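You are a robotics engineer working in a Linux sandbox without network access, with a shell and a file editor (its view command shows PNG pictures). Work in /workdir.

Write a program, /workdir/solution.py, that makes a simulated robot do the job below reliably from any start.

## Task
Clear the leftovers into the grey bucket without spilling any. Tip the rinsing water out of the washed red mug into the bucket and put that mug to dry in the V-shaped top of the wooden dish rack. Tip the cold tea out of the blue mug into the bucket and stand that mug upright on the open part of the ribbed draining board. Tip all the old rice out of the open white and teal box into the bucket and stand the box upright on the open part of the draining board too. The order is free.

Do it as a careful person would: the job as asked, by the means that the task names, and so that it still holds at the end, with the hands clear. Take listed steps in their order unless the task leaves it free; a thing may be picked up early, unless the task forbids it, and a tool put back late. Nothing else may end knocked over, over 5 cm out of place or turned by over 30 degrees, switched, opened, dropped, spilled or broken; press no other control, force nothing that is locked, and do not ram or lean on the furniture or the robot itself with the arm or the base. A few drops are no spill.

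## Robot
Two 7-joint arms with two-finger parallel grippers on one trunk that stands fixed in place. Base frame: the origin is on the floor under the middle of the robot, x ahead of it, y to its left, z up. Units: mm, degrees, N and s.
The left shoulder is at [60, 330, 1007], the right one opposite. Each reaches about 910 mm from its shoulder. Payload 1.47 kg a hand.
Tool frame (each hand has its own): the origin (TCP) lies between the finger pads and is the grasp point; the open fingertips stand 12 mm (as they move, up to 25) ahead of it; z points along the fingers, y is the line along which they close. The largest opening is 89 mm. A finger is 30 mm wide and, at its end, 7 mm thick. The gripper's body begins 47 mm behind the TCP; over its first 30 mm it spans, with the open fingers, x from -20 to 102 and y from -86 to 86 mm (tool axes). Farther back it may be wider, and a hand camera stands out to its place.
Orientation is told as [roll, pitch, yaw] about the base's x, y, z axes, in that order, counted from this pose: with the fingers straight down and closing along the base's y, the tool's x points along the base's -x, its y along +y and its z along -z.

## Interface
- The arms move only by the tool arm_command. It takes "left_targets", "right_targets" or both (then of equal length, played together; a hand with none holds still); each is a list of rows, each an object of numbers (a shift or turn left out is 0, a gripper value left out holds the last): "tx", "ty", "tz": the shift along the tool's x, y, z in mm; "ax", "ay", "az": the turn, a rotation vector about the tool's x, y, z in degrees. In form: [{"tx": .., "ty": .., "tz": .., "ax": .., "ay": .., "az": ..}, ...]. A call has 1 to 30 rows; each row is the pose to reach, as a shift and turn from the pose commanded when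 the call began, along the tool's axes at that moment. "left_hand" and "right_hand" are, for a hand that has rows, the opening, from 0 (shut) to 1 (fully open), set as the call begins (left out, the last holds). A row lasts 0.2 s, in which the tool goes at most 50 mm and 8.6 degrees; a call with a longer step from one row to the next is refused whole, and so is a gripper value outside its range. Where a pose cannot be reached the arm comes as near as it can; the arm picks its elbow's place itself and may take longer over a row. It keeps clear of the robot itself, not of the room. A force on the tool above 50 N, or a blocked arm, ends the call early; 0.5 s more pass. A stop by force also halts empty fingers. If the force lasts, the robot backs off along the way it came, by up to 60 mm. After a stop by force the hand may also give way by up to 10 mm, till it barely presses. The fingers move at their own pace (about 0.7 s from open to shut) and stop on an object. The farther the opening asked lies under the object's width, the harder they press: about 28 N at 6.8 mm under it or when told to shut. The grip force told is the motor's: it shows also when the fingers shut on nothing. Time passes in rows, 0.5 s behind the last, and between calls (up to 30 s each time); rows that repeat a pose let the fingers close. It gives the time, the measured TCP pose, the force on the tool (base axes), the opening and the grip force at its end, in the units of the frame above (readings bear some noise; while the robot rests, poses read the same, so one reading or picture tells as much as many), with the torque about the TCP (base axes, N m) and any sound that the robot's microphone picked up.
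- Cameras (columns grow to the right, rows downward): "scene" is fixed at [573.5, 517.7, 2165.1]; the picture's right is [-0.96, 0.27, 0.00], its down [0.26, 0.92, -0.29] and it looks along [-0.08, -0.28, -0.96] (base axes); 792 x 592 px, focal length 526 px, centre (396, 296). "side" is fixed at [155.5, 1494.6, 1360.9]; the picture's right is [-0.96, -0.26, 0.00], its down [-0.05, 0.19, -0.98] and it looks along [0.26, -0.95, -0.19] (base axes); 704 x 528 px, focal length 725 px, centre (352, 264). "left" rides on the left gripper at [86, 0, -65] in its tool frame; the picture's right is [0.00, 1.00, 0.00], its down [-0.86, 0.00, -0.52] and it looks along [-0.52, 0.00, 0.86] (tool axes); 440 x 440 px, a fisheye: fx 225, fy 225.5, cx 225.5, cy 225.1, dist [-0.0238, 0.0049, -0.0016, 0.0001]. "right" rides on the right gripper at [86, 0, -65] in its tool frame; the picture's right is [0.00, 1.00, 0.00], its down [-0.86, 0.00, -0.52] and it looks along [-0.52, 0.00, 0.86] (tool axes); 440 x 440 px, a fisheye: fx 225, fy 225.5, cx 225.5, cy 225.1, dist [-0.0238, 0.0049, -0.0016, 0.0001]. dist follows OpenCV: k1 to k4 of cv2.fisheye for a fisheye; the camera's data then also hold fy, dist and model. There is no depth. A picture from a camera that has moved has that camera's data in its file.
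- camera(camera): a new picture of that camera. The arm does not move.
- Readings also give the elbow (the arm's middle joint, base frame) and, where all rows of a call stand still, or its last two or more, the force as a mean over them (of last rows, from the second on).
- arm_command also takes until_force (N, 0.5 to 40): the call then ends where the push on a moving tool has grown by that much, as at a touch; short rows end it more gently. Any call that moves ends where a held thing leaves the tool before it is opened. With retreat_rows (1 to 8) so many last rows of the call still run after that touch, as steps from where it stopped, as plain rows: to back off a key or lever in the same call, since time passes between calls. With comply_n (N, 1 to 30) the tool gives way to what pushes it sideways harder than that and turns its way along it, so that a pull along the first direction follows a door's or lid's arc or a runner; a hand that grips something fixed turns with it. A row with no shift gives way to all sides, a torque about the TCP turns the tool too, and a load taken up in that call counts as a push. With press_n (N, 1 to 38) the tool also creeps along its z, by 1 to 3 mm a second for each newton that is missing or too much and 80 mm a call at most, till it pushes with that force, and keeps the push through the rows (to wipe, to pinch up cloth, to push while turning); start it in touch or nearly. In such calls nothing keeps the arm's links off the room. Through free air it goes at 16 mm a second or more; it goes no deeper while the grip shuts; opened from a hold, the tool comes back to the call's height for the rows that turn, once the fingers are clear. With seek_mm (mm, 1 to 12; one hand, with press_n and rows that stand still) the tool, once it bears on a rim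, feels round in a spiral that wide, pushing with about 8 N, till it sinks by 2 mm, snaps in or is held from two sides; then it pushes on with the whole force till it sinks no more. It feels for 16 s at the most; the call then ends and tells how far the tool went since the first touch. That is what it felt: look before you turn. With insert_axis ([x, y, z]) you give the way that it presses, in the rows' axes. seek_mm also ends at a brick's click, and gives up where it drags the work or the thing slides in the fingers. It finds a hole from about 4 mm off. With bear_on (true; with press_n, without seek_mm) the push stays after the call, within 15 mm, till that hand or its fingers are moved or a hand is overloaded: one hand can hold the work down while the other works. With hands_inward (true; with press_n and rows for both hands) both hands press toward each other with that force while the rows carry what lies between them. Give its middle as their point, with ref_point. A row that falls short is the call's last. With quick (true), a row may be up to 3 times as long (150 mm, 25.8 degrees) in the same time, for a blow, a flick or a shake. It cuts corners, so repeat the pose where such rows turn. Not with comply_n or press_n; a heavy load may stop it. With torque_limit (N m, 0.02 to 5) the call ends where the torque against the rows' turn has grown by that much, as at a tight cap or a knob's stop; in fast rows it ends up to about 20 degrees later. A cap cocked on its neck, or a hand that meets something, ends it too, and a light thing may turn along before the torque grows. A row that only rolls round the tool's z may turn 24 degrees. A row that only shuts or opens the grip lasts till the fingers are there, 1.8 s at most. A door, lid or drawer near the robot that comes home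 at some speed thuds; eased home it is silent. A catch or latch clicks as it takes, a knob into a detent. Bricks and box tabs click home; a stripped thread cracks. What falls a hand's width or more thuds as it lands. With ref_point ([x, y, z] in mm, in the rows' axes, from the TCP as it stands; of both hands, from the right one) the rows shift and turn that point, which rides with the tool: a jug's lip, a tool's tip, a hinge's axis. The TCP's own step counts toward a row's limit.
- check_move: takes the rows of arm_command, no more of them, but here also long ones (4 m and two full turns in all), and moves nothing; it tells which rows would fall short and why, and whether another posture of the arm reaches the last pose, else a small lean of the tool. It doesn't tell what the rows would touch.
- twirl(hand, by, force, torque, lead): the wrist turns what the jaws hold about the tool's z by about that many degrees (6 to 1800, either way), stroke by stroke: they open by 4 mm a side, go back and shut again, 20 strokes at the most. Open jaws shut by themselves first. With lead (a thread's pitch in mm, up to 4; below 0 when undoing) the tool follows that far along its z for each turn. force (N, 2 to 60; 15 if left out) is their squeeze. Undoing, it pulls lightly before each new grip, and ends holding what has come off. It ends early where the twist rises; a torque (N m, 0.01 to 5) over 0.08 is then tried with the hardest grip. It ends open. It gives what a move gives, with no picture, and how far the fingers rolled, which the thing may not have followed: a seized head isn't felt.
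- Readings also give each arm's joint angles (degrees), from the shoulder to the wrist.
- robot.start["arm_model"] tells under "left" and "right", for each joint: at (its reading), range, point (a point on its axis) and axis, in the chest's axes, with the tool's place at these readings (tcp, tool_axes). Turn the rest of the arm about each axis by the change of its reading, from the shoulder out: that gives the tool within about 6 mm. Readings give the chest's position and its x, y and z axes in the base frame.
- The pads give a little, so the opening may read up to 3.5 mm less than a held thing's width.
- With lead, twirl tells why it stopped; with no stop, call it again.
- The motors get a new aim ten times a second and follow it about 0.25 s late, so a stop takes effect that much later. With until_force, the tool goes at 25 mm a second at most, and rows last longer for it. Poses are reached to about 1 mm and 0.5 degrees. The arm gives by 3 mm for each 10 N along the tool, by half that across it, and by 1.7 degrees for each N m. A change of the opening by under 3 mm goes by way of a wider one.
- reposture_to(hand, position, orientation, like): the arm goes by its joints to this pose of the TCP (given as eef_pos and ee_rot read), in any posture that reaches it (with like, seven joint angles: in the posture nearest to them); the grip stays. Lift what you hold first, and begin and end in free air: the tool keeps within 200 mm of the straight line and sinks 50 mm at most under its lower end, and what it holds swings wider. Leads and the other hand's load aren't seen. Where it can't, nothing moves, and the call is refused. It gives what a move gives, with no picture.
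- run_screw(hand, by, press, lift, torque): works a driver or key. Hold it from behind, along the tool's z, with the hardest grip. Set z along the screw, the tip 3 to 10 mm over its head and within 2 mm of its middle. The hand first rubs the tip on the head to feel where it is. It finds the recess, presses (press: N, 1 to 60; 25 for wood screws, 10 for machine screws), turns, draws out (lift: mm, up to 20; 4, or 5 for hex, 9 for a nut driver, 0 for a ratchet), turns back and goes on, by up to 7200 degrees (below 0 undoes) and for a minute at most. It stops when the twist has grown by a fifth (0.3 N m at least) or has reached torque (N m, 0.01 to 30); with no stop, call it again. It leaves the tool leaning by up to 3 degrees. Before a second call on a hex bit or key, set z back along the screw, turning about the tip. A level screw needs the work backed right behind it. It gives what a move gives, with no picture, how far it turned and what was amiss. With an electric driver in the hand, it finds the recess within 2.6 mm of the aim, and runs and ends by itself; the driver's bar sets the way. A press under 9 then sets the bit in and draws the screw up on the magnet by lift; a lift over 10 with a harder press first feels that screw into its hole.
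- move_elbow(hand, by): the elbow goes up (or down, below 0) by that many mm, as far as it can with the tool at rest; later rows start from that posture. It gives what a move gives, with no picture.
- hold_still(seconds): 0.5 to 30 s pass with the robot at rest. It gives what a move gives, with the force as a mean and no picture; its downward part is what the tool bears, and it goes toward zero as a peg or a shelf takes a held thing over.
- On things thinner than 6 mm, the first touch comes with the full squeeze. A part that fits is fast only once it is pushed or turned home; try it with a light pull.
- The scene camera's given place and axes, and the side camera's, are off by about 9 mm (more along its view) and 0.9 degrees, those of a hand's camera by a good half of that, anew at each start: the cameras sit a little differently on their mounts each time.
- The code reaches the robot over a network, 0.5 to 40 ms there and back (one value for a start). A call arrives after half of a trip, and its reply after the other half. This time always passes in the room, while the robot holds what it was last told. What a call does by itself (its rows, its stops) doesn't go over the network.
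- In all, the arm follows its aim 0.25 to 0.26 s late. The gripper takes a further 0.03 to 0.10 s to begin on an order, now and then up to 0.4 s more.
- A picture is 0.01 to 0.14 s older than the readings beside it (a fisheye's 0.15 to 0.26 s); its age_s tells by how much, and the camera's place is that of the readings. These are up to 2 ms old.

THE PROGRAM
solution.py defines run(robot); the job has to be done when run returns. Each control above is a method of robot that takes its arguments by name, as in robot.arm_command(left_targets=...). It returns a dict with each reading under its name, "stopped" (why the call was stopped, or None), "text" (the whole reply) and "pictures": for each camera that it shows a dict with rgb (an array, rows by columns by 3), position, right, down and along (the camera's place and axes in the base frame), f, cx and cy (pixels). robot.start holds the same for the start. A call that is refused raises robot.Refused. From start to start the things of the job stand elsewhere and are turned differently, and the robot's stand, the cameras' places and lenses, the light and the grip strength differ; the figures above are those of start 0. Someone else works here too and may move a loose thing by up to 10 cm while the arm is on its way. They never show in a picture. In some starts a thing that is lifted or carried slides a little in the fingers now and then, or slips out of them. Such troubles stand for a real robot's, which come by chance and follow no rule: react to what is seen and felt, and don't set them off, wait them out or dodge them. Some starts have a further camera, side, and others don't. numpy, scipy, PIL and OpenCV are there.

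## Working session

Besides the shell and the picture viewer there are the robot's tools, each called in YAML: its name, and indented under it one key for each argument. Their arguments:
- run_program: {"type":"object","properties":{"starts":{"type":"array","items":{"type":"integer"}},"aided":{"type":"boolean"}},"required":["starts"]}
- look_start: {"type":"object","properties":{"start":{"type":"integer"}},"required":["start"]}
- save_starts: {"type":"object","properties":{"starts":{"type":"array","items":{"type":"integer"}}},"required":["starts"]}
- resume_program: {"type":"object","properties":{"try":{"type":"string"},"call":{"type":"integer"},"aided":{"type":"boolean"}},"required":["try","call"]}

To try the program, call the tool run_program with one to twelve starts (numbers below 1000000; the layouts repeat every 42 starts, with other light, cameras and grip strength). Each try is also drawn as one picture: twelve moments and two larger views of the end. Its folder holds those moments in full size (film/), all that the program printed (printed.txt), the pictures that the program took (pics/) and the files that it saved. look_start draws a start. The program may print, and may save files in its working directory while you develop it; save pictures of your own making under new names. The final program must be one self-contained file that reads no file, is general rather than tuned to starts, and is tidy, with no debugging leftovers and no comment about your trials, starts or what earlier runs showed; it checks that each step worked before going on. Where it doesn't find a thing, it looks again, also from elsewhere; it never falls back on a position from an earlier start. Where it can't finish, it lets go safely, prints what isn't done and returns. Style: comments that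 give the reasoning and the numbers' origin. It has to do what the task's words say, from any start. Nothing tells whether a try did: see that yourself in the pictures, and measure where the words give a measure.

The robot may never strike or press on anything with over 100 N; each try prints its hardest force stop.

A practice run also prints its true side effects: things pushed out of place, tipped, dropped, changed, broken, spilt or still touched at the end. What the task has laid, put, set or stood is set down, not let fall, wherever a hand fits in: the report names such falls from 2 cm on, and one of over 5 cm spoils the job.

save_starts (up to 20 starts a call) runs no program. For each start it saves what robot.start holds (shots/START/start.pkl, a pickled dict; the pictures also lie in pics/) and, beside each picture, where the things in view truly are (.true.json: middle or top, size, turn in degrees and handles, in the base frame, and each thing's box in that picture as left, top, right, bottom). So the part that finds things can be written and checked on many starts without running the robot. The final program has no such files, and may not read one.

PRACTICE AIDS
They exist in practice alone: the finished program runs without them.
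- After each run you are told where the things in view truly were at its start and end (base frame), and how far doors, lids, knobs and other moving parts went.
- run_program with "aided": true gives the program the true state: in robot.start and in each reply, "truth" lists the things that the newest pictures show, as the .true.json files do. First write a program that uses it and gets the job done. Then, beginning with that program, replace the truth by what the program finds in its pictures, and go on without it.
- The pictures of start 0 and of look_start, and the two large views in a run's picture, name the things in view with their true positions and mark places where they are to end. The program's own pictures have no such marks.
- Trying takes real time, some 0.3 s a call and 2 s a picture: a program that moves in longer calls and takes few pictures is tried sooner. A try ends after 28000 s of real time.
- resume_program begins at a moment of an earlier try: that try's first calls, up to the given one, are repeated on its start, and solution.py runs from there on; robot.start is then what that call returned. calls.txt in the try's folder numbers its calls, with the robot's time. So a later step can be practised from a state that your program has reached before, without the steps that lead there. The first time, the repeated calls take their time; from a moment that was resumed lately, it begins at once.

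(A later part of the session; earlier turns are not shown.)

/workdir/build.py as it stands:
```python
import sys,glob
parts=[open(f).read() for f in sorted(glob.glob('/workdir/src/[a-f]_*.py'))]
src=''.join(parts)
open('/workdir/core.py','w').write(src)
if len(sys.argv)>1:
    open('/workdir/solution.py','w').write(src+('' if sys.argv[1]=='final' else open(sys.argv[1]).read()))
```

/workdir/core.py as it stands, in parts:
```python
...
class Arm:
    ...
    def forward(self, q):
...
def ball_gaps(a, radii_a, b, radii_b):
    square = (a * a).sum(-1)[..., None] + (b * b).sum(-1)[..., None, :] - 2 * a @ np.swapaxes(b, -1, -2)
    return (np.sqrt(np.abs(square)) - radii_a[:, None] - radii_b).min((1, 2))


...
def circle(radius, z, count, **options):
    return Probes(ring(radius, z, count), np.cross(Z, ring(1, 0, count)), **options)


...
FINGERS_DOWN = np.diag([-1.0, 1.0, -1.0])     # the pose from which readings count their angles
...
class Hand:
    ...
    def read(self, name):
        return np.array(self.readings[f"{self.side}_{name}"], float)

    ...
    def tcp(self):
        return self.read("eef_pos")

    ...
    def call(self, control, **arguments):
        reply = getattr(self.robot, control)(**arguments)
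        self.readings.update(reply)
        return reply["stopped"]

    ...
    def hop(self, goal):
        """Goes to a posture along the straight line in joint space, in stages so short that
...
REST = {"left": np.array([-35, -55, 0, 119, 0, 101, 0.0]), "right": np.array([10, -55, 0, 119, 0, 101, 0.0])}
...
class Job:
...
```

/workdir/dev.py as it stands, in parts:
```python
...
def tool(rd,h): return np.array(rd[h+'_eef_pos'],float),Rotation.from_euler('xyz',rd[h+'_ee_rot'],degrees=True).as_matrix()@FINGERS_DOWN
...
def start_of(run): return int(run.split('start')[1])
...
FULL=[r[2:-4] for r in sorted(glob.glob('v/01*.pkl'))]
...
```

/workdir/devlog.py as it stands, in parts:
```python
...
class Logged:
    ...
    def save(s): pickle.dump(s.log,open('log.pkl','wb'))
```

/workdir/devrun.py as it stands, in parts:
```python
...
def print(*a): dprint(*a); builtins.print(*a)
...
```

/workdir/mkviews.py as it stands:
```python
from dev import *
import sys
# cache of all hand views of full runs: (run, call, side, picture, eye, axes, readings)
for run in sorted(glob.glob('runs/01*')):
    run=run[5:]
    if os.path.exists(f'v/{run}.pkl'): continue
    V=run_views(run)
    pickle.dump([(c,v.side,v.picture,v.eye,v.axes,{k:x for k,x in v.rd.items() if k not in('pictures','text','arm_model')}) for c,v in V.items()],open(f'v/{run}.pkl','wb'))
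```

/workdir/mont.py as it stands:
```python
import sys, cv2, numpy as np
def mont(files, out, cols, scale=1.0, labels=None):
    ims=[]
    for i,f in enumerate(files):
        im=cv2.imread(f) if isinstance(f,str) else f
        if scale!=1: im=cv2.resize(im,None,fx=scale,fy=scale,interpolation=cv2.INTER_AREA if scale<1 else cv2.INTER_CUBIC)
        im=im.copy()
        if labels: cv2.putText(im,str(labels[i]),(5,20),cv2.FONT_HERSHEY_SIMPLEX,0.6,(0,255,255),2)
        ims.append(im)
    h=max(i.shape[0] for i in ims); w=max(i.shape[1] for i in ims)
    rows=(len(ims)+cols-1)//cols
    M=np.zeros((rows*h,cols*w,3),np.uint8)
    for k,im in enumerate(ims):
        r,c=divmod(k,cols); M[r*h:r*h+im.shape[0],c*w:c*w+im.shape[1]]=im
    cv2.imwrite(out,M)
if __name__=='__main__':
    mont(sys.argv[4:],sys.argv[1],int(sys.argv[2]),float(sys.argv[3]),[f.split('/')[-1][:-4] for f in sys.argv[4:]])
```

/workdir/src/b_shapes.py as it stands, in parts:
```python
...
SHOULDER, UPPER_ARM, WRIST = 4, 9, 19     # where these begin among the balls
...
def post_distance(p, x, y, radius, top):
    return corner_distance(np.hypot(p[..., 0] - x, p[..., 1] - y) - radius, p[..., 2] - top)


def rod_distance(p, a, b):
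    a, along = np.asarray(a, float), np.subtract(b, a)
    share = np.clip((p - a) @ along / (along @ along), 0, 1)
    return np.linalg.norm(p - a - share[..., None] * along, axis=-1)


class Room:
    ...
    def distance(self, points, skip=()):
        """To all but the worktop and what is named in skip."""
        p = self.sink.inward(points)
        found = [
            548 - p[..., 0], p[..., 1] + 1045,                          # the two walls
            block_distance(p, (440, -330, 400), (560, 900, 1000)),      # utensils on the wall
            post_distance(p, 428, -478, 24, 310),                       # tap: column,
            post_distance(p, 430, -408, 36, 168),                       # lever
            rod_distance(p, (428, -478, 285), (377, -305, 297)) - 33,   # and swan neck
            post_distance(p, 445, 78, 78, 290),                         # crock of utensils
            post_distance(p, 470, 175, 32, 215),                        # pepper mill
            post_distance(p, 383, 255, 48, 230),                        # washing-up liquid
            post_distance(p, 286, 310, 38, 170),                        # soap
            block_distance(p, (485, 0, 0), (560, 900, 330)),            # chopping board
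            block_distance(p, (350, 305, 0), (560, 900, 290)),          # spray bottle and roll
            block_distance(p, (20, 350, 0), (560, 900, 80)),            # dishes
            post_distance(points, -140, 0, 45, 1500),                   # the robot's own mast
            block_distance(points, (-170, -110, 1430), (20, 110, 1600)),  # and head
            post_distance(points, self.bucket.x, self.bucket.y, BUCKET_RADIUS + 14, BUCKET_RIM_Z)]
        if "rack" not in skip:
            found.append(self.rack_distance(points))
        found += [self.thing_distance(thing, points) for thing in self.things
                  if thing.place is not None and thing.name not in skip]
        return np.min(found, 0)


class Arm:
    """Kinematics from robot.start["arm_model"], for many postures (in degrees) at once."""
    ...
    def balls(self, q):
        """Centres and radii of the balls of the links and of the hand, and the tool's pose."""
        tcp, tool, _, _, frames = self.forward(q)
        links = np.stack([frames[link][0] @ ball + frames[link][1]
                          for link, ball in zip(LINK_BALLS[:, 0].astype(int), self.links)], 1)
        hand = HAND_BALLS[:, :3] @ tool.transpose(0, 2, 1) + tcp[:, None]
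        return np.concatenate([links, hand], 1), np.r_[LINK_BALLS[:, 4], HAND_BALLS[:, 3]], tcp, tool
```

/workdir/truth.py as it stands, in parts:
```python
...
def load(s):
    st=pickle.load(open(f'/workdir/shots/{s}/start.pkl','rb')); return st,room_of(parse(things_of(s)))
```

```bash
cd /workdir; python3 - <<'E'
s=open('src/b_shapes.py').read()
s=s.replace('''            post_distance(p, 445, 78, 78, 290),                         # crock of utensils
''','''            post_distance(p, 445, 78, 78, 250),                         # crock of utensils,
            rod_distance(p, (460, 50, 130), (480, -55, 225)) - 48,      # with spatulas leaning out
''').replace("post_distance(p, 286, 310, 38, 170), ","post_distance(p, 286, 310, 42, 180), ")
open('src/b_shapes.py','w').write(s)
E
python3 build.py
cat > hops.py <<'E'
from dev import *
import sys
A=[]
for run in (sys.argv[1:] or FULL):
    log=pickle.load(open(f'runs/{run}/log.pkl','rb')); rd={}; st=log[0][2]; arms={h:Arm(st,h) for h in('left','right')}
    for i,(t,k,o) in enumerate(log):
        before=dict(rd); rd.update(o)
        if t=='reposture_to':
            h=k['hand']; q=np.array(rd[h+'_joint angles']); like=np.array(k['like']); c,r,_,_=arms[h].balls(np.array([q,like]))
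            dev=np.linalg.norm(c[0]-c[1],axis=1).max(); mast=(post_distance(c[1],-140,0,45,1500)-r)[4:].min()
            self1=ball_gaps(c[1:,WRIST:],r[WRIST:],c[1:,:UPPER_ARM+1],r[:UPPER_ARM+1])[0]
            dt=rd['time_s']-before['time_s']; dq=np.abs(like-before[h+'_joint angles']).max()
            A.append((dev,dt,dq,mast,self1))
            if dev>12 or o.get('stopped') or dt>2+dq/20: print(run,i,h[0],f'dev {dev:.0f} dt {dt:.1f} dq {dq:.0f} mast {mast:.0f} self {self1:.0f}',like.round().astype(int),(q-like).round().astype(int),(o.get('stopped') or '')[:150])
A=np.array(A); print(len(A),np.percentile(A,[0,5,50,95,100],axis=0))
E
python3 hops.py; grep -h REFUSED runs/01*/dev.txt | cut -c1-400
```

```text
010_start1 31 r dev 3 dt 28.0 dq 58 mast 182 self 186 [  8 -30  16 118 -21  92  58] [-1  0  1  0  0  0  0] 
010_start1 64 l dev 3 dt 6.5 dq 34 mast 66 self 185 [-56 -58  23 117   4 104  35] [1 0 0 0 0 0 0] 
010_start1 65 l dev 12 dt 1.3 dq 34 mast 98 self 125 [-78 -61  47 114   9 108  69] [ 2  2  0  0 -1  0  2] 
010_start1 95 l dev 3 dt 5.0 dq 31 mast 71 self 112 [-17 -51  57 132  11  29  21] [ 0  1  0  0 -1  0  1] 
010_start1 98 l dev 18 dt 1.3 dq 31 mast 196 self 82 [ 37 -76 -23 166 -82  68  79] [-3  1  1  0  1 -3 -1] 
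010_start2 32 r dev 4 dt 31.3 dq 30 mast 194 self 211 [ 22 -41 -16  97  26 119  30] [-1  0  1  0  0  0 -1] 
010_start2 61 r dev 2 dt 6.4 dq 36 mast 75 self 121 [-49 -48  74 124   5  52  67] [ 0  0  0  0 -1  0  1] 
010_start2 86 r dev 6 dt 5.0 dq 47 mast 149 self 190 [-63 -38  31 115  24  65  94] [ 2  1 -1  0 -2 -1  1] 
010_start2 88 r dev 72 dt 2.0 dq 21 mast 153 self 214 [-79 -44  73  86 -10  88  71] [  5  14   8  -1 -15   4  11] 
010_start2 97 l dev 3 dt 5.6 dq 36 mast 157 self 149 [  0 -68 -12 142 -34  90  37] [-1  0  0  0  0  0  0] 
010_start2 98 l dev 21 dt 1.4 dq 36 mast 196 self 85 [ 34 -81 -24 165 -67  80  72] [-4  2  1  0  2 -3 -1] 
010_start2 126 l dev 21 dt 5.5 dq 47 mast 223 self 196 [ 71   0 -23 111 -56  48 125] [-13   0  13   0   0   0   0] 
010_start2 153 l dev 12 dt 4.4 dq 25 mast 146 self 161 [ 98 -20 -20 135 -65  44 105] [-6  1  5  0  2 -2 -1] 
010_start2 154 l dev 21 dt 1.2 dq 30 mast 261 self 164 [114 -40 -44 133 -60  42  79] [-5  3  3  1  4 -3 -2] 
010_start2 155 l dev 20 dt 1.1 dq 20 mast 223 self 176 [119 -32 -42 125 -75  58  78] [-6  3  3  0  3 -4 -1] 
010_start2 158 l dev 16 dt 3.2 dq 30 mast 242 self 178 [ 84 -35 -31 124 -58  64  61] [-5  1  3  1  2 -3 -2] 
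010_start2 159 l dev 14 dt 1.3 dq 25 mast 206 self 180 [ 54 -40 -23 123 -44  73  46] [-4  1  2  1  2 -2 -2] 
010_start3 32 r dev 4 dt 32.0 dq 30 mast 196 self 212 [ 27 -29 -30  96  10  86 -18] [-2  0  1  0  1  0 -1] 
010_start3 35 r dev 16 dt 2.2 dq 70 mast 183 self 223 [  55   28  -73   83   42  101 -130] [-2 -3  5  0 -3 -2  2] 
010_start3 48 r dev 5 dt 5.1 dq 30 mast 183 self 216 [ 117   28 -120   92   42   72  -47] [-1  1  0  0  1  1 -1] 
010_start3 55 r dev 292 dt 4.0 dq 30 mast 180 self 164 [ 14 -60   4 133  18  66 -14] [  72   21  -23  -29  128 -139 -132] 
010_start3 56 r dev 156 dt 4.6 dq 159 mast 110 self 85 [-10 -86  34 154  23  54  14] [ 25  13 -11   1 -36  -3  29] 
010_start3 63 r dev 3 dt 8.3 dq 32 mast 86 self 135 [-23 -45  56 124   0  66  64] [ 1  0  0  0 -1  0  0] 
010_start3 64 r dev 21 dt 1.3 dq 33 mast 83 self 140 [-17 -59  40 130  27  61  31] [ 4  2 -1  0 -4 -1  3] 
010_start3 65 r dev 60 dt 1.0 dq 29 mast 77 self 110 [-15 -77  38 143  24  52   6] [  9   6  -3   1 -14  -3  10] 
010_start3 67 r dev 17 dt 1.4 dq 35 mast 76 self 71 [-37 -56  44 153  72  42 -53] [ 3  2 -2  0 -2 -3  1] 
010_start3 92 r dev 8 dt 3.7 dq 14 mast 109 self 183 [-71 -50  22 121  44  69 120] [ 2  1 -1  0 -2 -1  1] 
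010_start3 93 r dev 81 dt 1.9 dq 50 mast 156 self 189 [-90 -53  56 102   9  67  71] [ 12  14   1   0 -19   0  13] 
010_start3 94 r dev 104 dt 1.2 dq 22 mast 133 self 206 [-77 -50  65  92  -6  89  68] [ 12  20   7  -1 -21   5  16] 
010_start3 106 l dev 4 dt 7.6 dq 22 mast 178 self 191 [-39 -33  11 114 -14 108  14] [ 1  0 -1  0  0  0  0] 
010_start3 136 l dev 2 dt 5.2 dq 26 mast 181 self 134 [  0 -28  37 134 -46  45  84] [0 0 0 0 0 0 0] 
011_start0 33 r dev 1 dt 22.6 dq 28 mast 185 self 196 [ 13 -30   7 110 -19  89 -29] [0 0 0 0 0 0 0] 
011_start0 60 r dev 2 dt 5.1 dq 28 mast 194 self 170 [ 23 -37  -1 129   5  13  20] [ 0  0  0  0 -1  0  1] 
011_start0 66 r dev 21 dt 1.3 dq 29 mast 262 self 206 [100   4 -56 102 -26  75  66] [-13  -1  13   0  -1   0   1] 
011_start0 92 r dev 2 dt 5.1 dq 39 mast 202 self 216 [ 7 -6 26 91 15 38 30] [ 1  0 -1  0 -1  0  1] 
011_start0 101 r dev 3 dt 4.7 dq 26 mast 124 self 177 [-45 -31  82 101 -10  91  56] [ 0 -1  0  0  1  0 -1] 
011_start0 118 r dev 9 dt 4.7 dq 39 mast 203 self 217 [ 8 -5 26 91 15 38 30] [ 5  0 -5  0 -2  0  1] 
011_start0 127 r dev 3 dt 4.5 dq 26 mast 125 self 177 [-45 -30  82 101 -10  92  56] [ 0 -1 -1  0  0  0 -1] 
011_start0 144 r dev 3 dt 5.4 dq 39 mast 203 self 217 [ 7 -5 26 91 15 38 30] [ 2  0 -2  0 -1  0  0] 
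011_start0 150 r dev 3 dt 5.7 dq 62 mast 152 self 177 [-50 -30  71 103 -36  63  20] [ 0  1  0  0 -1  0  0] 
011_start0 155 l dev 7 dt 7.4 dq 59 mast 193 self 187 [-50 -29   0 118  22  93 -58] [ 3  0 -2  0 -1  0  1] 
011_start0 184 l dev 3 dt 8.5 dq 24 mast 132 self 136 [-47 -36  61 122  39  15  -4] [ 1  1  0  0 -2  0  2] 
011_start10 32 r dev 2 dt 31.9 dq 52 mast 196 self 206 [ 26 -29 -17 101  10 122 -53] [0 0 0 0 0 0 0] 
011_start10 53 r dev 28 dt 1.2 dq 26 mast 84 self 87 [-14 -76  39 151  30  44  11] [ 4  3 -2  0 -7 -2  5] 
011_start10 56 r dev 2 dt 5.6 dq 27 mast 80 self 115 [-22 -45  61 129  21  48  24] [ 0  0  0  0 -1  0  1] 
011_start10 62 r dev 2 dt 4.8 dq 14 mast 110 self 132 [-55 -40  80 119  -5  50  72] [0 0 0 0 0 0 0] 
011_start10 94 l dev 5 dt 5.6 dq 35 mast 154 self 167 [ -9 -56  -7 131 -21  99  36] [-1  0  0  0  1  0 -1] 
011_start10 96 l dev 20 dt 2.1 dq 33 mast 197 self 114 [ 39 -59 -19 155 -61  95 105] [-4  1  2  0  2 -3 -2] 
011_start10 124 l dev 2 dt 7.6 dq 42 mast 199 self 208 [ 19  -4   3 100 -17  85  17] [ 1  0 -1  0  0  0  0] 
011_start10 155 l dev 7 dt 3.9 dq 29 mast 236 self 187 [ 80 -46 -52 117   2  56 -43] [-1  1  0  0  2  0 -1] 
011_start11 31 r dev 5 dt 31.3 dq 27 mast 174 self 191 [-18 -37  27 115   8  92  25] [ 1  0 -1  0 -1  0  1] 
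011_start11 51 r dev 3 dt 8.5 dq 55 mast 101 self 123 [  3 -56  46 133 -10  65  40] [0 0 0 0 0 0 0] 
011_start11 52 r dev 106 dt 1.4 dq 55 mast 167 self 95 [  7 -79  25 156   4  43 -15] [ 18   7 -10  -1 -28   3  21] 
011_start11 54 r dev 93 dt 1.1 dq 36 mast 118 self 97 [ -9 -84  30 152  33  68 -64] [ 16   8  -5   1 -16  -7  14] 
011_start11 56 r dev 20 dt 1.2 dq 28 mast 84 self 80 [-33 -59  34 155  75  65 -78] [ 3  2 -2  0 -2 -3  1] 
011_start11 81 r dev 4 dt 4.1 dq 23 mast 138 self 192 [-54 -40  19 113  16  56 115] [ 1  0  0  0 -1  0  0] 
011_start11 87 r dev 332 dt 3.7 dq 31 mast 179 self 146 [ 13 -79  -6 143 -29  65  25] [ -78   28   11  -25 -109 -136  111] 
011_start11 94 l dev 5 dt 6.1 dq 36 mast 159 self 172 [ -8 -51  -9 128 -21  96  37] [-1  0  1  0  1  0 -1] 
011_start11 96 l dev 16 dt 1.4 dq 37 mast 199 self 140 [ 45 -42 -27 145 -63  87 109] [-4  1  3  0  2 -3 -1] 
011_start11 124 l dev 4 dt 7.9 dq 34 mast 198 self 190 [ 43 -15 -18 115 -58  -6  96] [-1  0  1  1  3  0 -3] 
011_start11 133 l dev 53 dt 1.5 dq 40 mast 58 self 146 [-47 -74 -42 143 -31  49 -24] [-8  6  3  1 12 -4 -9] 
011_start11 134 l dev 238 dt 1.8 dq 44 mast 71 self 134 [-41 -91 -38 140   1  88 -50] [-38  28   6  -2  26  11 -36] 
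011_start11 137 l dev 4 dt 5.9 dq 42 mast 33 self 150 [-76 -54 -38 141 -11  57 -51] [ 1  0  0  0 -1  0  1] 
011_start11 154 l dev 12 dt 1.8 dq 36 mast 122 self 130 [-24 -62  18 146 -66 -21  77] [ 3  1 -1  1  3  2 -4] 
011_start11 159 l dev 2 dt 4.5 dq 24 mast 124 self 91 [-11 -62  34 152 -14  35  49] [0 0 0 0 0 0 0] 
011_start11 166 l dev 2 dt 31.7 dq 12 mast 184 self 176 [-17 -30  13 125 -35  43  54] [0 0 0 0 0 0 0] 
011_start11 169 l dev 2 dt 31.9 dq 21 mast 188 self 176 [-38 -28  29 122 -22  37  44] [ 1  0  0  0 -1  0  1] 
011_start12 31 r dev 3 dt 31.5 dq 39 mast 171 self 201 [  0 -39  -2 106  -4 115 -40] [ 1  0 -1  0  0  0  0] 
011_start12 46 r dev 6 dt 4.7 dq 23 mast 210 self 218 [  -1   -5   13   89   21   69 -151] [ 4  0 -3  0 -1  0  0] 
011_start12 47 r dev 23 dt 1.2 dq 26 mast 231 self 214 [ -14   -1   20   94   34   87 -125] [ 14   0 -14   0   0   0   0] 
011_start12 48 r dev 30 dt 1.2 dq 24 mast 243 self 218 [ -24   -2   18   90   35   93 -108] [ 18   0 -18   0  -1   0   0] 
011_start12 52 r dev 21 dt 8.4 dq 21 mast 241 self 221 [-23  -2  22  85  30 109 -80] [-12   0  12   0   0   0   0] 
011_start12 54 r dev 15 dt 1.7 dq 47 mast 202 self 219 [ 14   0  23  88  -6 111 -21] [-9  0  9  0  0  0  0] 
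011_start12 88 l dev 2 dt 7.2 dq 56 mast 184 self 183 [-24 -34 -26 120  17  91 -56] [1 0 0 0 0 0 0] 
011_start12 114 l dev 16 dt 1.7 dq 30 mast 200 self 211 [48  5 -5 97  1 43  0] [-9  0 10  0 -2  0  1] 
011_start12 117 l dev 2 dt 6.3 dq 21 mast 194 self 206 [ 18 -14 -12 102 -11  23  -3] [0 0 0 0 0 1 0] 
011_start12 122 l dev 17 dt 1.3 dq 27 mast 119 self 37 [ -94  -35  -15  155 -132  -88 -124] [ 5 -1 -4  0 -1  2  2] 
011_start12 125 l dev 11 dt 5.5 dq 28 mast 86 self 142 [ -80  -40  -29  145 -105  -77  -98] [ 3 -1 -2 -1 -2  2  1] 
011_start12 129 l dev 204 dt 1.7 dq 29 mast 138 self 151 [-25 -81 -36 141  -8  56 -63] [-36  21  11  -2  42   8 -34] 
011_start12 130 l dev 242 dt 1.3 dq 51 mast 136 self 146 [-21 -91 -38 141  -1  85 -47] [-40  28   6  -2  29  10 -36] 
011_start12 133 l dev 2 dt 7.7 dq 37 mast 75 self 151 [ -59  -54  -37  141  -10   59 -105] [0 0 0 0 0 0 0] 
011_start12 137 l dev 13 dt 1.3 dq 28 mast 109 self 55 [ -60  -39  -46  158 -137  -74 -121] [ 2 -2 -2  0 -1  2  2] 
011_start12 140 l dev 128 dt 5.6 dq 46 mast 84 self 174 [-48 -60 -53 127 -92 -51 -82] [-21  21   3  -1  13 -23   3] 
011_start12 141 l dev 449 dt 7.7 dq 45 mast 98 self 213 [-38 -80 -59  95 -47 -29 -45] [ 122   35  128    7 -128  104  -59] 
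011_start12 143 l dev 18 dt 5.7 dq 34 mast 174 self 213 [  79  -47   36   95 -140   88 -106] [ 4  2  0  0 -3  2 -2] 
011_start12 144 l dev 20 dt 1.5 dq 37 mast 229 self 220 [  75  -50    2   87 -106  100 -108] [-5  0 -1  0  4 -4  1] 
011_start12 147 l dev 14 dt 2.1 dq 33 mast 213 self 209 [  62  -58 -100   64   -4  138 -115] [-1 -3  4  0 -2  0  3] 
011_start12 150 l dev 65 dt 2.6 dq 25 mast 196 self 212 [ 36 -55 -71  70  -6 135 -89] [ -4  12 -12   0   8  -1 -13] 
011_start12 151 l dev 43 dt 2.2 dq 36 mast 178 self 218 [ 11 -50 -47  76  -7 131 -66] [-8  6 -3  0  4 -1 -8] 
011_start12 155 l dev 6 dt 8.3 dq 25 mast 146 self 223 [-38 -45 -20  83  -6 129 -45] [2 0 0 0 0 0 1] 
011_start12 158 l dev 4 dt 5.5 dq 44 mast 134 self 211 [-48 -44 -19  97 -31  86 -60] [1 0 0 0 0 1 0] 
011_start12 159 l dev 226 dt 3.5 dq 44 mast 133 self 195 [-60 -41 -18 112 -56  42 -76] [-106   17   52  -41  -86  -96  120] 
011_start12 160 l dev 190 dt 5.7 dq 40 mast 251 self 215 [-143  -34   34   93 -103  -14   54] [ 179   66 -177   -7  -25    0   25] 
011_start12 165 l dev 5 dt 22.8 dq 72 mast 114 self 178 [-62 -46   1 124 -26  81   1] [ 1  0 -1  0 -1  0  1] 
011_start12 174 l dev 9 dt 7.6 dq 19 mast 145 self 184 [ -38  -44  -74  120   19   89 -102] [ 1 -1  0  0 -1  0  1] 
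011_start12 177 l dev 42 dt 2.3 dq 20 mast 111 self 200 [-48 -51 -54 107  11 104 -82] [-7  7  0  0  5  2 -7] 
011_start12 178 l dev 51 dt 1.1 dq 26 mast 74 self 213 [-58 -56 -34  95   4 120 -62] [-11   6  -1   0   5   1  -9] 
011_start12 181 l dev 7 dt 5.3 dq 42 mast 66 self 201 [-74 -47 -31 107 -19  79 -82] [ 2 -1  0  0 -1  0  1] 
011_start12 183 l dev 114 dt 1.7 dq 43 mast 89 self 168 [ -84  -40  -23  131  -75   -5 -104] [ 28 -11 -12  -2 -19  21   6] 
011_start12 185 l dev 16 dt 1.5 dq 44 mast 124 self 38 [ -94  -34  -14  155 -131  -88 -125] [ 5 -1 -4  0 -1  2  2] 
011_start12 188 l dev 12 dt 5.1 dq 28 mast 90 self 143 [ -81  -39  -28  144 -105  -77  -99] [ 3 -1 -2  0 -1  2  1] 
011_start12 189 l dev 15 dt 2.1 dq 29 mast 71 self 162 [-73 -43 -39 134 -77 -69 -74] [-3  2  2  0  1 -2  1] 
011_start12 192 l dev 203 dt 2.5 dq 29 mast 138 self 151 [-25 -80 -36 141  -9  56 -63] [-36  21  11  -2  42   8 -35] 
011_start12 193 l dev 242 dt 1.3 dq 50 mast 136 self 147 [-21 -91 -38 141  -2  85 -47] [-39  28   6  -2  29  10 -36] 
011_start4 32 r dev 5 dt 31.4 dq 29 mast 196 self 169 [ 29 -41  -4 107   6 130 -24] [-1  0  1  0  0  0 -1] 
011_start4 58 r dev 1 dt 5.9 dq 47 mast 183 self 119 [ 11 -31  29 144 -33  37  73] [1 0 0 0 0 0 0] 
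011_start4 83 r dev 22 dt 1.6 dq 32 mast 153 self 151 [  -4  -64  -15  141   -5   67 -130] [-5  1  2  0  4  0 -3] 
011_start4 84 r dev 21 dt 1.4 dq 35 mast 121 self 156 [-31 -63 -11 138  20  77 -99] [-5  1  2  0  3  1 -3] 
011_start4 93 l dev 5 dt 6.3 dq 30 mast 139 self 165 [-41 -44  -5 132  12  76 -20] [ 1  0 -1  0 -1  0  1] 
011_start4 95 l dev 21 dt 1.3 dq 29 mast 65 self 87 [-89 -62  11 161  55  66 -80] [ 4  1 -3  0 -3 -3  2] 
011_start4 123 l dev 9 dt 7.7 dq 45 mast 181 self 144 [-21 -29  46 125  53  60 -42] [ 2  1 -2  0 -1 -1  1] 
011_start4 132 l dev 2 dt 5.9 dq 13 mast 250 self 171 [-34  -6  37 119 -58  84 115] [ 1  0 -1  0  0  0  0] 
011_start5 33 r dev 3 dt 31.3 dq 22 mast 184 self 207 [ 14 -38  -5 101  13  85  22] [-1  0  1  0  0  0  0] 
011_start5 60 r dev 1 dt 6.5 dq 35 mast 195 self 158 [ 25 -40  12 136  -9  44 -11] [0 0 0 0 0 0 0] 
011_start5 62 r dev 22 dt 1.6 dq 35 mast 230 self 194 [ 79   3 -36 112 -49  61 -82] [-13   0  14   0  -1   1   0] 
011_start5 87 r dev 9 dt 4.5 dq 27 mast 213 self 211 [ 113   24 -131   98   18   56  -21] [-4  1  2 -1  3  1 -2] 
011_start5 90 r dev 16 dt 1.2 dq 28 mast 268 self 226 [100 -14 -65  79 -55  98  20] [-6  3  2  0  3 -2 -1] 
011_start5 94 r dev 7 dt 5.0 dq 37 mast 211 self 232 [ 60 -20 -19  65  -8 133  58] [-4  0  2  0  1  0 -1] 
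011_start5 98 l dev 6 dt 5.9 dq 35 mast 158 self 172 [ -8 -51  -9 128 -22  96  36] [-2  0  1  0  1  0 -1] 
011_start5 100 l dev 16 dt 1.4 dq 36 mast 198 self 139 [ 43 -43 -27 146 -65  85 106] [-4  1  3  0  1 -3 -1] 
011_start5 132 l dev 11 dt 7.8 dq 29 mast 244 self 185 [ 85 -36 -47 119  -5  50  -4] [-3  1  2  0  3 -1 -2] 
011_start5 133 l dev 12 dt 1.2 dq 30 mast 226 self 172 [ 73 -44 -43 128 -33  48  19] [-3  2  1  0  3 -1 -2] 
011_start6 31 r dev 2 dt 31.1 dq 18 mast 196 self 204 [ 27 -37 -15 103   8 111   2] [0 0 0 0 0 0 0] 
011_start6 52 r dev 19 dt 2.3 dq 39 mast 200 self 209 [102   2 -31  99 -51  99 109] [-12   0  12   0   0   0   0] 
011_start6 59 r dev 3 dt 4.9 dq 45 mast 196 self 128 [ 28 -48  13 149  -7  48  20] [-1  0  0  0  1  0  0] 
011_start6 87 r dev 7 dt 4.7 dq 40 mast 99 self 179 [-58 -49  12 123  28  82  74] [ 2  0 -1  0 -1 -1  1] 
011_start6 89 r dev 90 dt 1.5 dq 24 mast 96 self 202 [-68 -54  61  95  -4  90  66] [ 11  17   6  -1 -17   4  14] 
011_start6 97 l dev 1 dt 7.2 dq 38 mast 85 self 156 [-60 -53   5 130  18  99 -37] [0 0 0 0 0 0 0] 
011_start6 98 l dev 22 dt 1.5 dq 38 mast 92 self 115 [-87 -52  10 140  37  97 -74] [ 5  1 -3  0 -2 -2  3] 
011_start6 99 l dev 26 dt 1.5 dq 40 mast 157 self 91 [-114  -50   16  151   55   95 -112] [ 6  1 -4  1 -2 -4  2] 
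011_start6 124 l dev 19 dt 1.6 dq 28 mast 72 self 160 [-54 -52  59 113  92  64 -64] [ 2  3  1  0 -3 -3  0] 
011_start6 128 l dev 7 dt 4.9 dq 45 mast 186 self 155 [-20 -30  32 128  36  57 -35] [ 2  1 -2  0 -1 -1  1] 
011_start6 160 l dev 37 dt 1.5 dq 29 mast 207 self 188 [ 55 -54 -40 117  -8  68 -26] [-7  4  2  0  8 -1 -6] 
011_start7 32 r dev 2 dt 31.1 dq 16 mast 173 self 155 [  6 -43   8 118   3 115 -16] [1 0 0 0 0 0 0] 
011_start7 49 r dev 2 dt 4.5 dq 22 mast 213 self 233 [   0   21   41   61   17  110 -152] [0 0 0 0 0 0 0] 
011_start7 51 r dev 15 dt 1.8 dq 19 mast 240 self 222 [ -25   -5   32   84   34   95 -110] [ 9  0 -8  0 -1 -1  0] 
011_start7 55 r dev 4 dt 8.8 dq 36 mast 213 self 217 [-24 -18  27  90  33  84 -58] [ 2  0 -2  0 -1  0  1] 
011_start7 91 l dev 2 dt 7.4 dq 35 mast 160 self 200 [ -2 -54 -25 107  -6 109 -34] [0 0 0 0 0 0 0] 
011_start7 92 l dev 53 dt 1.8 dq 35 mast 196 self 213 [ 29 -53 -50  95 -12 117 -69] [-9  8 -2  0  6 -2 -9] 
011_start7 122 l dev 4 dt 6.7 dq 28 mast 206 self 203 [ 54  -8 -31 104  25  35 -19] [-2  0  2  0  0  0  0] 
011_start7 126 l dev 22 dt 1.3 dq 25 mast 278 self 209 [ -45   -1   -4   99   79   70 -107] [ 13   0 -13   0   0   0   0] 
011_start8 32 r dev 1 dt 31.2 dq 25 mast 186 self 206 [ 17 -37 -12 102  13 117  24] [0 0 0 0 0 0 0] 
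011_start8 46 r dev 6 dt 5.2 dq 18 mast 202 self 182 [ 87 -11 -13 121 -47 111 103] [-4  0  3  0  0  0  0] 
011_start8 50 r dev 252 dt 2.7 dq 39 mast 166 self 97 [ 29 -84  24 156  -8  61  40] [ 45  20 -19  -8 -38  28  34] stopped (right hand): the arm was blocked; the commanded pose is now the measured one
011_start8 52 r dev 14 dt 24.0 dq 32 mast 228 self 176 [ 74 -32 -20 125 -25  95  98] [-5  1  3  0  2 -1 -2] 
011_start8 64 r dev 10 dt 5.1 dq 19 mast 214 self 195 [ 87 -18 -14 112 -33 102 111] [-5  1  4  0  1 -1 -1] 
011_start8 68 r dev 235 dt 1.6 dq 25 mast 166 self 97 [ 29 -84  24 156  -8  61  40] [ 42  17 -17  -6 -28  23  33] stopped (right hand): the arm was blocked; the commanded pose is now the measured one
011_start8 70 r dev 3 dt 20.8 dq 33 mast 226 self 175 [ 72 -34 -18 126 -19  92  97] [ 1  0 -1  0  0  0  0] 
011_start8 82 r dev 6 dt 5.9 dq 41 mast 204 self 188 [ 86 -12 -12 117 -46 120  77] [-4  0  3  0  0 -1 -1] 
011_start8 86 r dev 154 dt 2.1 dq 51 mast 185 self 110 [ 16 -84 -24 156   8  61 -40] [-27  10  10  -2  26  10 -23] 
011_start8 89 r dev 2 dt 23.0 dq 19 mast 171 self 152 [  8 -59 -15 140  32  63 -47] [0 0 0 0 0 0 1] 
011_start8 104 r dev 7 dt 5.6 dq 18 mast 201 self 182 [ 87 -11 -13 121 -47 111 104] [-3  0  3  0  0  0  0] 
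011_start8 108 r dev 259 dt 3.4 dq 39 mast 166 self 97 [ 29 -84  24 156  -9  62  41] [ 47  17 -19  -7 -39  29  35] stopped (right hand): the arm was blocked (forearm on something outside); the commanded pose is now the measured one
011_start8 110 r dev 15 dt 24.0 dq 33 mast 230 self 176 [ 76 -34 -20 125 -26  96  98] [-5  1  3  0  2 -1 -2] 
011_start8 122 r dev 6 dt 4.7 dq 18 mast 202 self 182 [ 87 -11 -13 121 -47 111 104] [-3  0  3  0  0  0  0] 
011_start8 126 r dev 243 dt 1.8 dq 39 mast 166 self 97 [ 29 -84  24 156  -9  62  41] [ 43  18 -19  -7 -37  29  32] stopped (right hand): the arm was blocked; the commanded pose is now the measured one
011_start8 130 l dev 2 dt 6.6 dq 42 mast 58 self 152 [-63 -62   7 141  30  89 -41] [0 0 0 0 0 0 0] 
011_start8 131 l dev 26 dt 1.6 dq 42 mast 68 self 82 [-92 -68  15 162  60  78 -84] [ 5  1 -3  1 -2 -4  2] 
011_start8 156 l dev 17 dt 1.4 dq 21 mast 105 self 158 [-54 -43  65 112  85  56 -67] [ 3  3  0  0 -2 -3  0] 
011_start8 160 l dev 8 dt 6.4 dq 27 mast 217 self 202 [-59 -22  21 106  79  37 -90] [ 4  1 -3  0 -1 -1  0] 
011_start9 32 r dev 1 dt 27.0 dq 35 mast 173 self 169 [  3 -39  13 130  31  66 -35] [0 0 0 0 0 0 0] 
011_start9 59 r dev 1 dt 5.4 dq 32 mast 149 self 196 [-33 -40  19 111  13  59 116] [0 0 0 0 0 0 0] 
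011_start9 64 r dev 111 dt 2.6 dq 30 mast 140 self 186 [-16 -51  23 118 -18  78  45] [ 29   7 -11  -2 -18   9  15] 
011_start9 65 r dev 304 dt 4.7 dq 46 mast 168 self 144 [  8 -80  -3 144 -18  63  15] [ -68   28    6  -25 -120 -136  119] 
011_start9 72 l dev 5 dt 6.1 dq 48 mast 161 self 160 [-24 -50  -6 135 -29  87  49] [-1  0  1  0  1  0  0] 
011_start9 98 l dev 19 dt 4.5 dq 35 mast 202 self 210 [ 13  -3  36  98 -50  85  94] [ 12   0 -11   0   0   0   0] 
011_start9 99 l dev 33 dt 1.2 dq 25 mast 214 self 221 [ -1   0  39  86 -32  84  97] [ 20   0 -20   0   0   0   0] 
011_start9 103 l dev 2 dt 4.7 dq 31 mast 193 self 189 [ 20 -20  29 116 -54  73  75] [-1  0  1  0  0  0  0] 
011_start9 105 l dev 19 dt 2.1 dq 31 mast 196 self 77 [ 34 -82 -18 168 -79  80  80] [-3  1  1  0  1 -3 -1] 
011_start9 133 l dev 3 dt 4.1 dq 35 mast 196 self 179 [ 35 -34   7 123 -35  81  60] [1 0 0 0 0 0 0] 
728 [[  0.4   0.9   0.3  33.2  37.5]
 [  1.    1.1  16.   83.8 110.7]
 [  3.4   1.6  30.8 183.5 190.9]
 [ 27.2   7.2  62.5 246.9 224.4]
 [448.8  32.  176.4 304.2 234.1]]
REFUSED reposture_to it found no way there; nothing moved
REFUSED reposture_to it found no way there; nothing moved
REFUSED arm_command row 1 steps farther than a row can; nothing moved
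REFUSED reposture_to it found no way there; nothing moved
REFUSED reposture_to it found no way there; nothing moved
REFUSED arm_command row 1 steps farther than a row can; nothing moved
REFUSED arm_command row 1 steps farther than a row can; nothing moved
REFUSED arm_command row 1 steps farther than a row can; nothing moved
REFUSED arm_command row 1 steps farther than a row can; nothing moved
```

```bash
cd /workdir; cat > hops.py <<'E'
from dev import *
import sys
A=[]
for run in (sys.argv[1:] or FULL):
    log=pickle.load(open(f'runs/{run}/log.pkl','rb')); rd={}; st=log[0][2]; arms={h:Arm(st,h) for h in('left','right')}
    for i,(t,k,o) in enumerate(log):
        before=dict(rd); rd.update(o)
        if t=='reposture_to':
            h=k['hand']; q=np.array(rd[h+'_joint angles']); like=np.array(k['like']); a=arms[h]; c,r,tcp,_=a.balls(np.array([q,like]))
            dev=np.linalg.norm(c[0]-c[1],axis=1).max(); w=c[1,22]-a.shoulder; t6=c[1,23]-a.shoulder; tc=tcp[1]-a.shoulder
            A.append((dev,np.hypot(*w[:2]),w[0],w[2],np.hypot(*tc[:2]),*like,*(q-like),*before[h+'_joint angles'],h=='left',start_of(run),i))
A=np.array(A); np.save('v/hops.npy',A)
E
python3 hops.py; python3 - <<'E'
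import numpy as np,cv2
A=np.load('/workdir/v/hops.npy')
def plot(x,y,xr,yr,name):
    im=np.full((400,500,3),255,np.uint8)
    for a,b,d in sorted(zip(x,y,A[:,0]),key=lambda t:t[2]):
        cv2.circle(im,(int((a-xr[0])/(xr[1]-xr[0])*500),int(400-(b-yr[0])/(yr[1]-yr[0])*400)),3,(200,200,200) if d<12 else (0,200,0) if d<35 else (255,0,0) if d<120 else (0,0,255),-1)
    cv2.putText(im,f'{name} x{xr} y{yr}',(3,14),0,.45,(0,0,0)); return im
cv2.imwrite('/workdir/v/a.png',np.hstack([plot(A[:,1],A[:,3],(0,500),(-100,700),'wrist r,z'),plot(A[:,6],A[:,8],(-100,50),(50,180),'J2,J4'),plot(A[:,6],A[:,7],(-100,50),(-150,150),'J2,J3')]))
E
```

```text
(no output)
```

View /workdir/v/a.png

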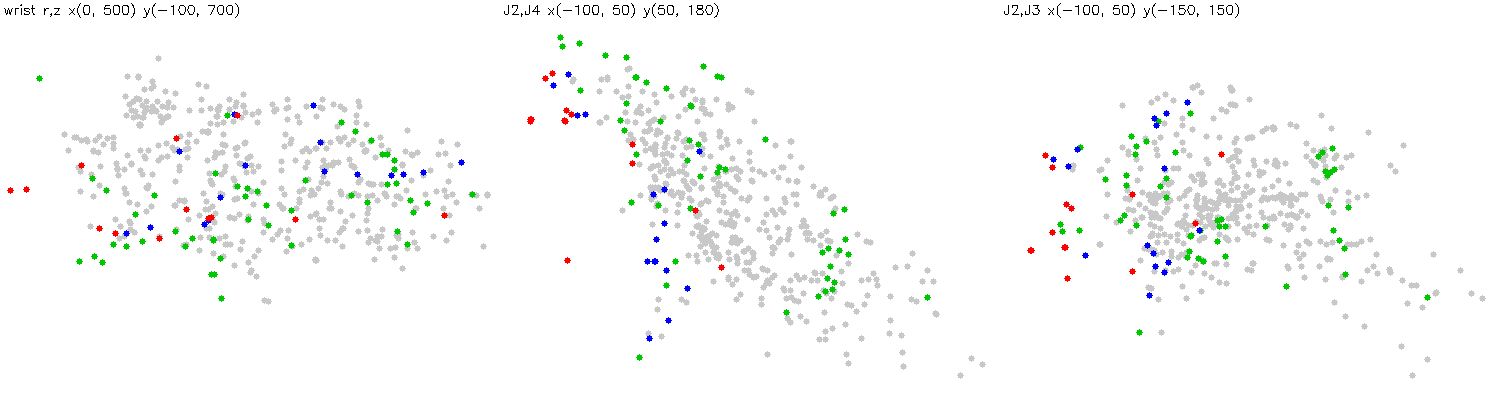

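```bash
cd /workdir; python3 - <<'E'
from dev import *
A=np.load('v/hops.npy'); st,room=load(0); arms=[Arm(st,'right'),Arm(st,'left')]
F=[]
for a in A:
    arm=arms[int(a[26])]; like,d,prev=a[5:12],a[12:19],a[19:26]
    tcp,tool_,piv,ax,_=arm.forward(like[None]); J=np.concatenate([np.cross(ax,tcp[:,None]-piv)/300,ax],2)[0].T
    u,s,vt=np.linalg.svd(J); n=vt[-1]; 
    c=arm.balls(like[None])[0][0]; el=c[12]-arm.shoulder
    F.append((s[-1],abs(n@d),np.linalg.norm(d-n*(n@d)),abs(n@(like-prev)),np.sign(n@(like-prev))*(n@d),*el))
F=np.array(F); o=np.argsort(-A[:,0])
np.set_printoptions(precision=2)
for i in o[:34]: print(int(A[i,0]),A[i,5:12].round().astype(int),'LR'[1-int(A[i,26])],f'free {F[i,0]:.2f} null {F[i,1]:.0f} rest {F[i,2]:.0f} step {F[i,3]:.0f} along {F[i,4]:.0f}',F[i,5:].round(),'wr',int(A[i,1]))
for lo,hi in((0,.1),(.1,.15),(.15,.2),(.2,.25),(.25,.3),(.3,1)):
    m=(F[:,0]>=lo)&(F[:,0]<hi); print(lo,m.sum(),(A[m,0]>35).sum())
E
```

```text
448 [-38 -80 -59  95 -47 -29 -45] L free 0.20 null 73 rest 241 step 4 along 73 [-270. -127.   40.] wr 444
332 [ 13 -79  -6 143 -29  65  25] R free 0.49 null 24 rest 223 step 8 along 24 [-259. -113.  104.] wr 26
303 [  8 -80  -3 144 -18  63  15] R free 0.49 null 66 rest 221 step 39 along -66 [-271.  -86.   99.] wr 10
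292 [ 14 -60   4 133  18  66 -14] R free 0.47 null 55 rest 239 step 9 along 55 [-211.  -94.  193.] wr 81
258 [ 29 -84  24 156  -9  62  41] R free 0.49 null 76 rest 26 step 19 along -76 [-240. -155.   94.] wr 115
252 [ 29 -84  24 156  -8  61  40] R free 0.49 null 75 rest 26 step 19 along -75 [-241. -154.   95.] wr 115
242 [ 29 -84  24 156  -9  62  41] R free 0.49 null 72 rest 26 step 19 along -72 [-240. -155.   94.] wr 115
242 [-21 -91 -38 141  -1  85 -47] L free 0.52 null 66 rest 15 step 79 along -66 [-298.  -43.   10.] wr 208
241 [-21 -91 -38 141  -2  85 -47] L free 0.52 null 67 rest 15 step 79 along -67 [-298.  -41.   10.] wr 208
237 [-41 -91 -38 140   1  88 -50] L free 0.52 null 64 rest 14 step 0 along 64 [-266. -140.    9.] wr 211
234 [ 29 -84  24 156  -8  61  40] R free 0.49 null 65 rest 24 step 13 along -65 [-241. -154.   95.] wr 115
225 [-60 -41 -18 112 -56  42 -76] L free 0.37 null 40 rest 213 step 17 along 40 [-135. -114.  244.] wr 176
203 [-25 -81 -36 141  -8  56 -63] L free 0.48 null 68 rest 16 step 12 along -68 [-288.  -62.   63.] wr 186
203 [-25 -80 -36 141  -9  56 -63] L free 0.48 null 68 rest 16 step 11 along -68 [-288.  -60.   65.] wr 186
189 [-143  -34   34   93 -103  -14   54] L free 0.05 null 28 rest 261 step 24 along -28 [ 79. -70. 282.] wr 237
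155 [-10 -86  34 154  23  54  14] R free 0.49 null 55 rest 11 step 66 along 55 [-285.   39.   87.] wr 159
154 [ 16 -84 -24 156   8  61 -40] R free 0.49 null 47 rest 8 step 45 along 47 [-261. -139.   58.] wr 99
128 [-48 -60 -53 127 -92 -51 -82] L free 0.26 null 39 rest 7 step 11 along -39 [-223. -145.  141.] wr 295
114 [ -84  -40  -23  131  -75   -5 -104] L free 0.09 null 35 rest 26 step 4 along -35 [ -78. -158.  244.] wr 220
110 [-16 -51  23 118 -18  78  45] R free 0.43 null 40 rest 5 step 1 along -40 [-183.   33.  237.] wr 179
106 [  7 -79  25 156   4  43 -15] R free 0.50 null 41 rest 5 step 37 along -41 [-271.  -52.  120.] wr 126
104 [-77 -50  65  92  -6  89  68] R free 0.31 null 36 rest 4 step 13 along -36 [-12. 186. 236.] wr 403
93 [ -9 -84  30 152  33  68 -64] R free 0.49 null 28 rest 3 step 49 along -28 [-283.   34.   97.] wr 150
89 [-68 -54  61  95  -4  90  66] R free 0.34 null 30 rest 3 step 8 along 30 [-51. 193. 225.] wr 391
81 [-90 -53  56 102   9  67  71] R free 0.35 null 30 rest 3 step 9 along -30 [ 17. 194. 229.] wr 357
71 [-79 -44  73  86 -10  88  71] R free 0.27 null 26 rest 2 step 8 along 26 [  5. 164. 252.] wr 423
65 [ 36 -55 -71  70  -6 135 -89] L free 0.28 null 23 rest 1 step 17 along -23 [-167.  203.  146.] wr 461
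59 [-15 -77  38 143  24  52   6] R free 0.47 null 21 rest 2 step 20 along -21 [-261.   65.  134.] wr 208
52 [-47 -74 -42 143 -31  49 -24] L free 0.46 null 19 rest 2 step 10 along 19 [-240. -159.   87.] wr 204
52 [ 29 -53 -50  95 -12 117 -69] L free 0.38 null 16 rest 1 step 2 along 16 [-172.  175.  174.] wr 320
51 [-58 -56 -34  95   4 120 -62] L free 0.41 null 16 rest 1 step 21 along -16 [-179. -163.  179.] wr 234
42 [ 11 -50 -47  76  -7 131 -66] L free 0.31 null 14 rest 1 step 24 along -14 [-203.  111.  192.] wr 313
42 [-48 -51 -54 107  11 104 -82] L free 0.40 null 13 rest 1 step 8 along -13 [-206. -124.  181.] wr 324
37 [ 55 -54 -40 117  -8  68 -26] L free 0.41 null 13 rest 1 step 11 along 13 [-76. 228. 181.] wr 245
0 7 2
0.1 9 0
0.15 15 0
0.2 51 1
0.25 58 3
0.3 588 28
```

```bash
cd /workdir; python3 - <<'E'
from dev import *
for run,i in(('010_start3',55),('011_start9',64),('011_start6',89),('011_start6',88)):
    log=pickle.load(open(f'runs/{run}/log.pkl','rb')); t,k,o=log[i]
    print(run,i,{a:np.round(b,1) if a!='hand' else b for a,b in k.items()}); print([l for l in o['text'].split('\n') if not l.startswith(('left','chest','right_f','right_t','right_g'))], set(o)-set(log[3][2]))
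    print('prev',log[i-1][2].get('right_joint angles'))
E
```

```text
010_start3 55 {'hand': 'right', 'position': array([ 323.4, -179.5, 1245.5]), 'orientation': array([  -6.6,   43.7, -153.5]), 'like': array([ 13.7, -60.2,   3.8, 132.9,  18.2,  65.5, -13.6])}
['time_s: 119.1', 'right_eef_pos: [323.7, -179.6, 1246.1]', 'right_ee_rot: [-6.5, 44.0, -153.6]', 'right_joint angles: [85.5, -38.8, -19.2, 103.8, 146.1, -73.6, -145.1]', 'right_elbow: [65.8, -473.6, 1265.3]'] set()
prev [36.2, -33.8, -25.8, 111.3, 13.4, 77.8, -41.5]
011_start9 64 {'hand': 'right', 'position': array([ 364.7, -320.1, 1279.8]), 'orientation': array([  5. ,  47.5, 139.7]), 'like': array([-16.5, -50.6,  23.4, 118.4, -17.9,  77.7,  45.5])}
['time_s: 141.0', 'right_eef_pos: [364.3, -320.5, 1279.6]', 'right_ee_rot: [5.2, 47.6, 139.9]', 'right_joint angles: [12.3, -43.4, 12.5, 116.7, -35.7, 87.2, 60.9]', 'right_elbow: [-100.9, -353.0, 1254.1]'] set()
prev None
011_start6 89 {'hand': 'right', 'position': array([ 446.8, -248.6, 1247.7]), 'orientation': array([  0. ,  55. , 103.8]), 'like': array([-68.3, -53.7,  61.2,  95. ,  -4. ,  90.1,  66. ])}
['time_s: 191.5', 'right_eef_pos: [446.9, -248.3, 1247.6]', 'right_ee_rot: [0.3, 54.9, 104.0]', 'right_joint angles: [-57.5, -37.1, 66.7, 93.9, -20.7, 94.2, 79.8]', 'right_elbow: [13.9, -169.4, 1253.8]'] set()
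prev [-63.7, -52.3, 37.1, 113.0, 4.5, 95.8, 64.4]
011_start6 88 {'hand': 'right', 'position': array([ 340.7, -390.5, 1202.5]), 'orientation': array([-3.2, 28.7, 81.2]), 'like': array([-65.5, -53.1,  37.5, 112.8,   5.6,  96.1,  63.2])}
['time_s: 190.0', 'right_eef_pos: [340.5, -390.7, 1202.5]', 'right_ee_rot: [-3.3, 28.8, 81.3]', 'right_joint angles: [-63.7, -52.3, 37.1, 113.0, 4.5, 95.8, 64.4]', 'right_elbow: [-2.4, -129.5, 1221.6]'] set()
prev [-55.8, -49.3, 11.1, 123.1, 26.8, 81.2, 75.2]
```

```bash
cd /workdir; cat > exp5.py <<'E'

np.set_printoptions(precision=1,suppress=True,linewidth=220)
def run(robot):
    job=Job(robot); h=job.hands['left']
    job.hands['right'].hop(REST['right']); h.hop(REST['left'])
    def go(q,like=None,measured=False):
        q=np.array(q,float); tcp,tool=h.arm.forward(q[None])[:2]
        ang=Rotation.from_matrix(tool[0]@FINGERS_DOWN).as_euler('xyz',degrees=True); p=tcp[0]
        if measured: p,ang=h.tcp,h.read('ee_rot')
        like=q if like is None else np.array(like,float); t=h.readings['time_s']
        try: why=h.call('reposture_to',hand='left',position=p.tolist(),orientation=ang.tolist(),like=like.tolist())
        except robot.Refused as e: why='refused'
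        print(like.round(),'->',(h.q-like).round(1),f"{h.readings['time_s']-t:.1f}",why or '')
    for X_ in ([-16.5,-50.6,23.4,118.4,-17.9,77.7,45.5],[-68.3,-53.7,61.2,95,-4,90.1,66],[13.7,-60.2,3.8,132.9,18.2,65.5,-13.6],[-25,-81,-36,141,-8,56,-63]):
        print('case'); X_=np.array(X_)
        go(X_); go(X_); go(X_)
        print(' stay'); go(h.q,measured=True)
        print(' jitter')
        for d in np.eye(7)[[0,1,2,4,5]]*2: go(X_+d)
        h.hop(REST['left'])
E
python3 build.py exp5.py
```

```text
(no output)
```

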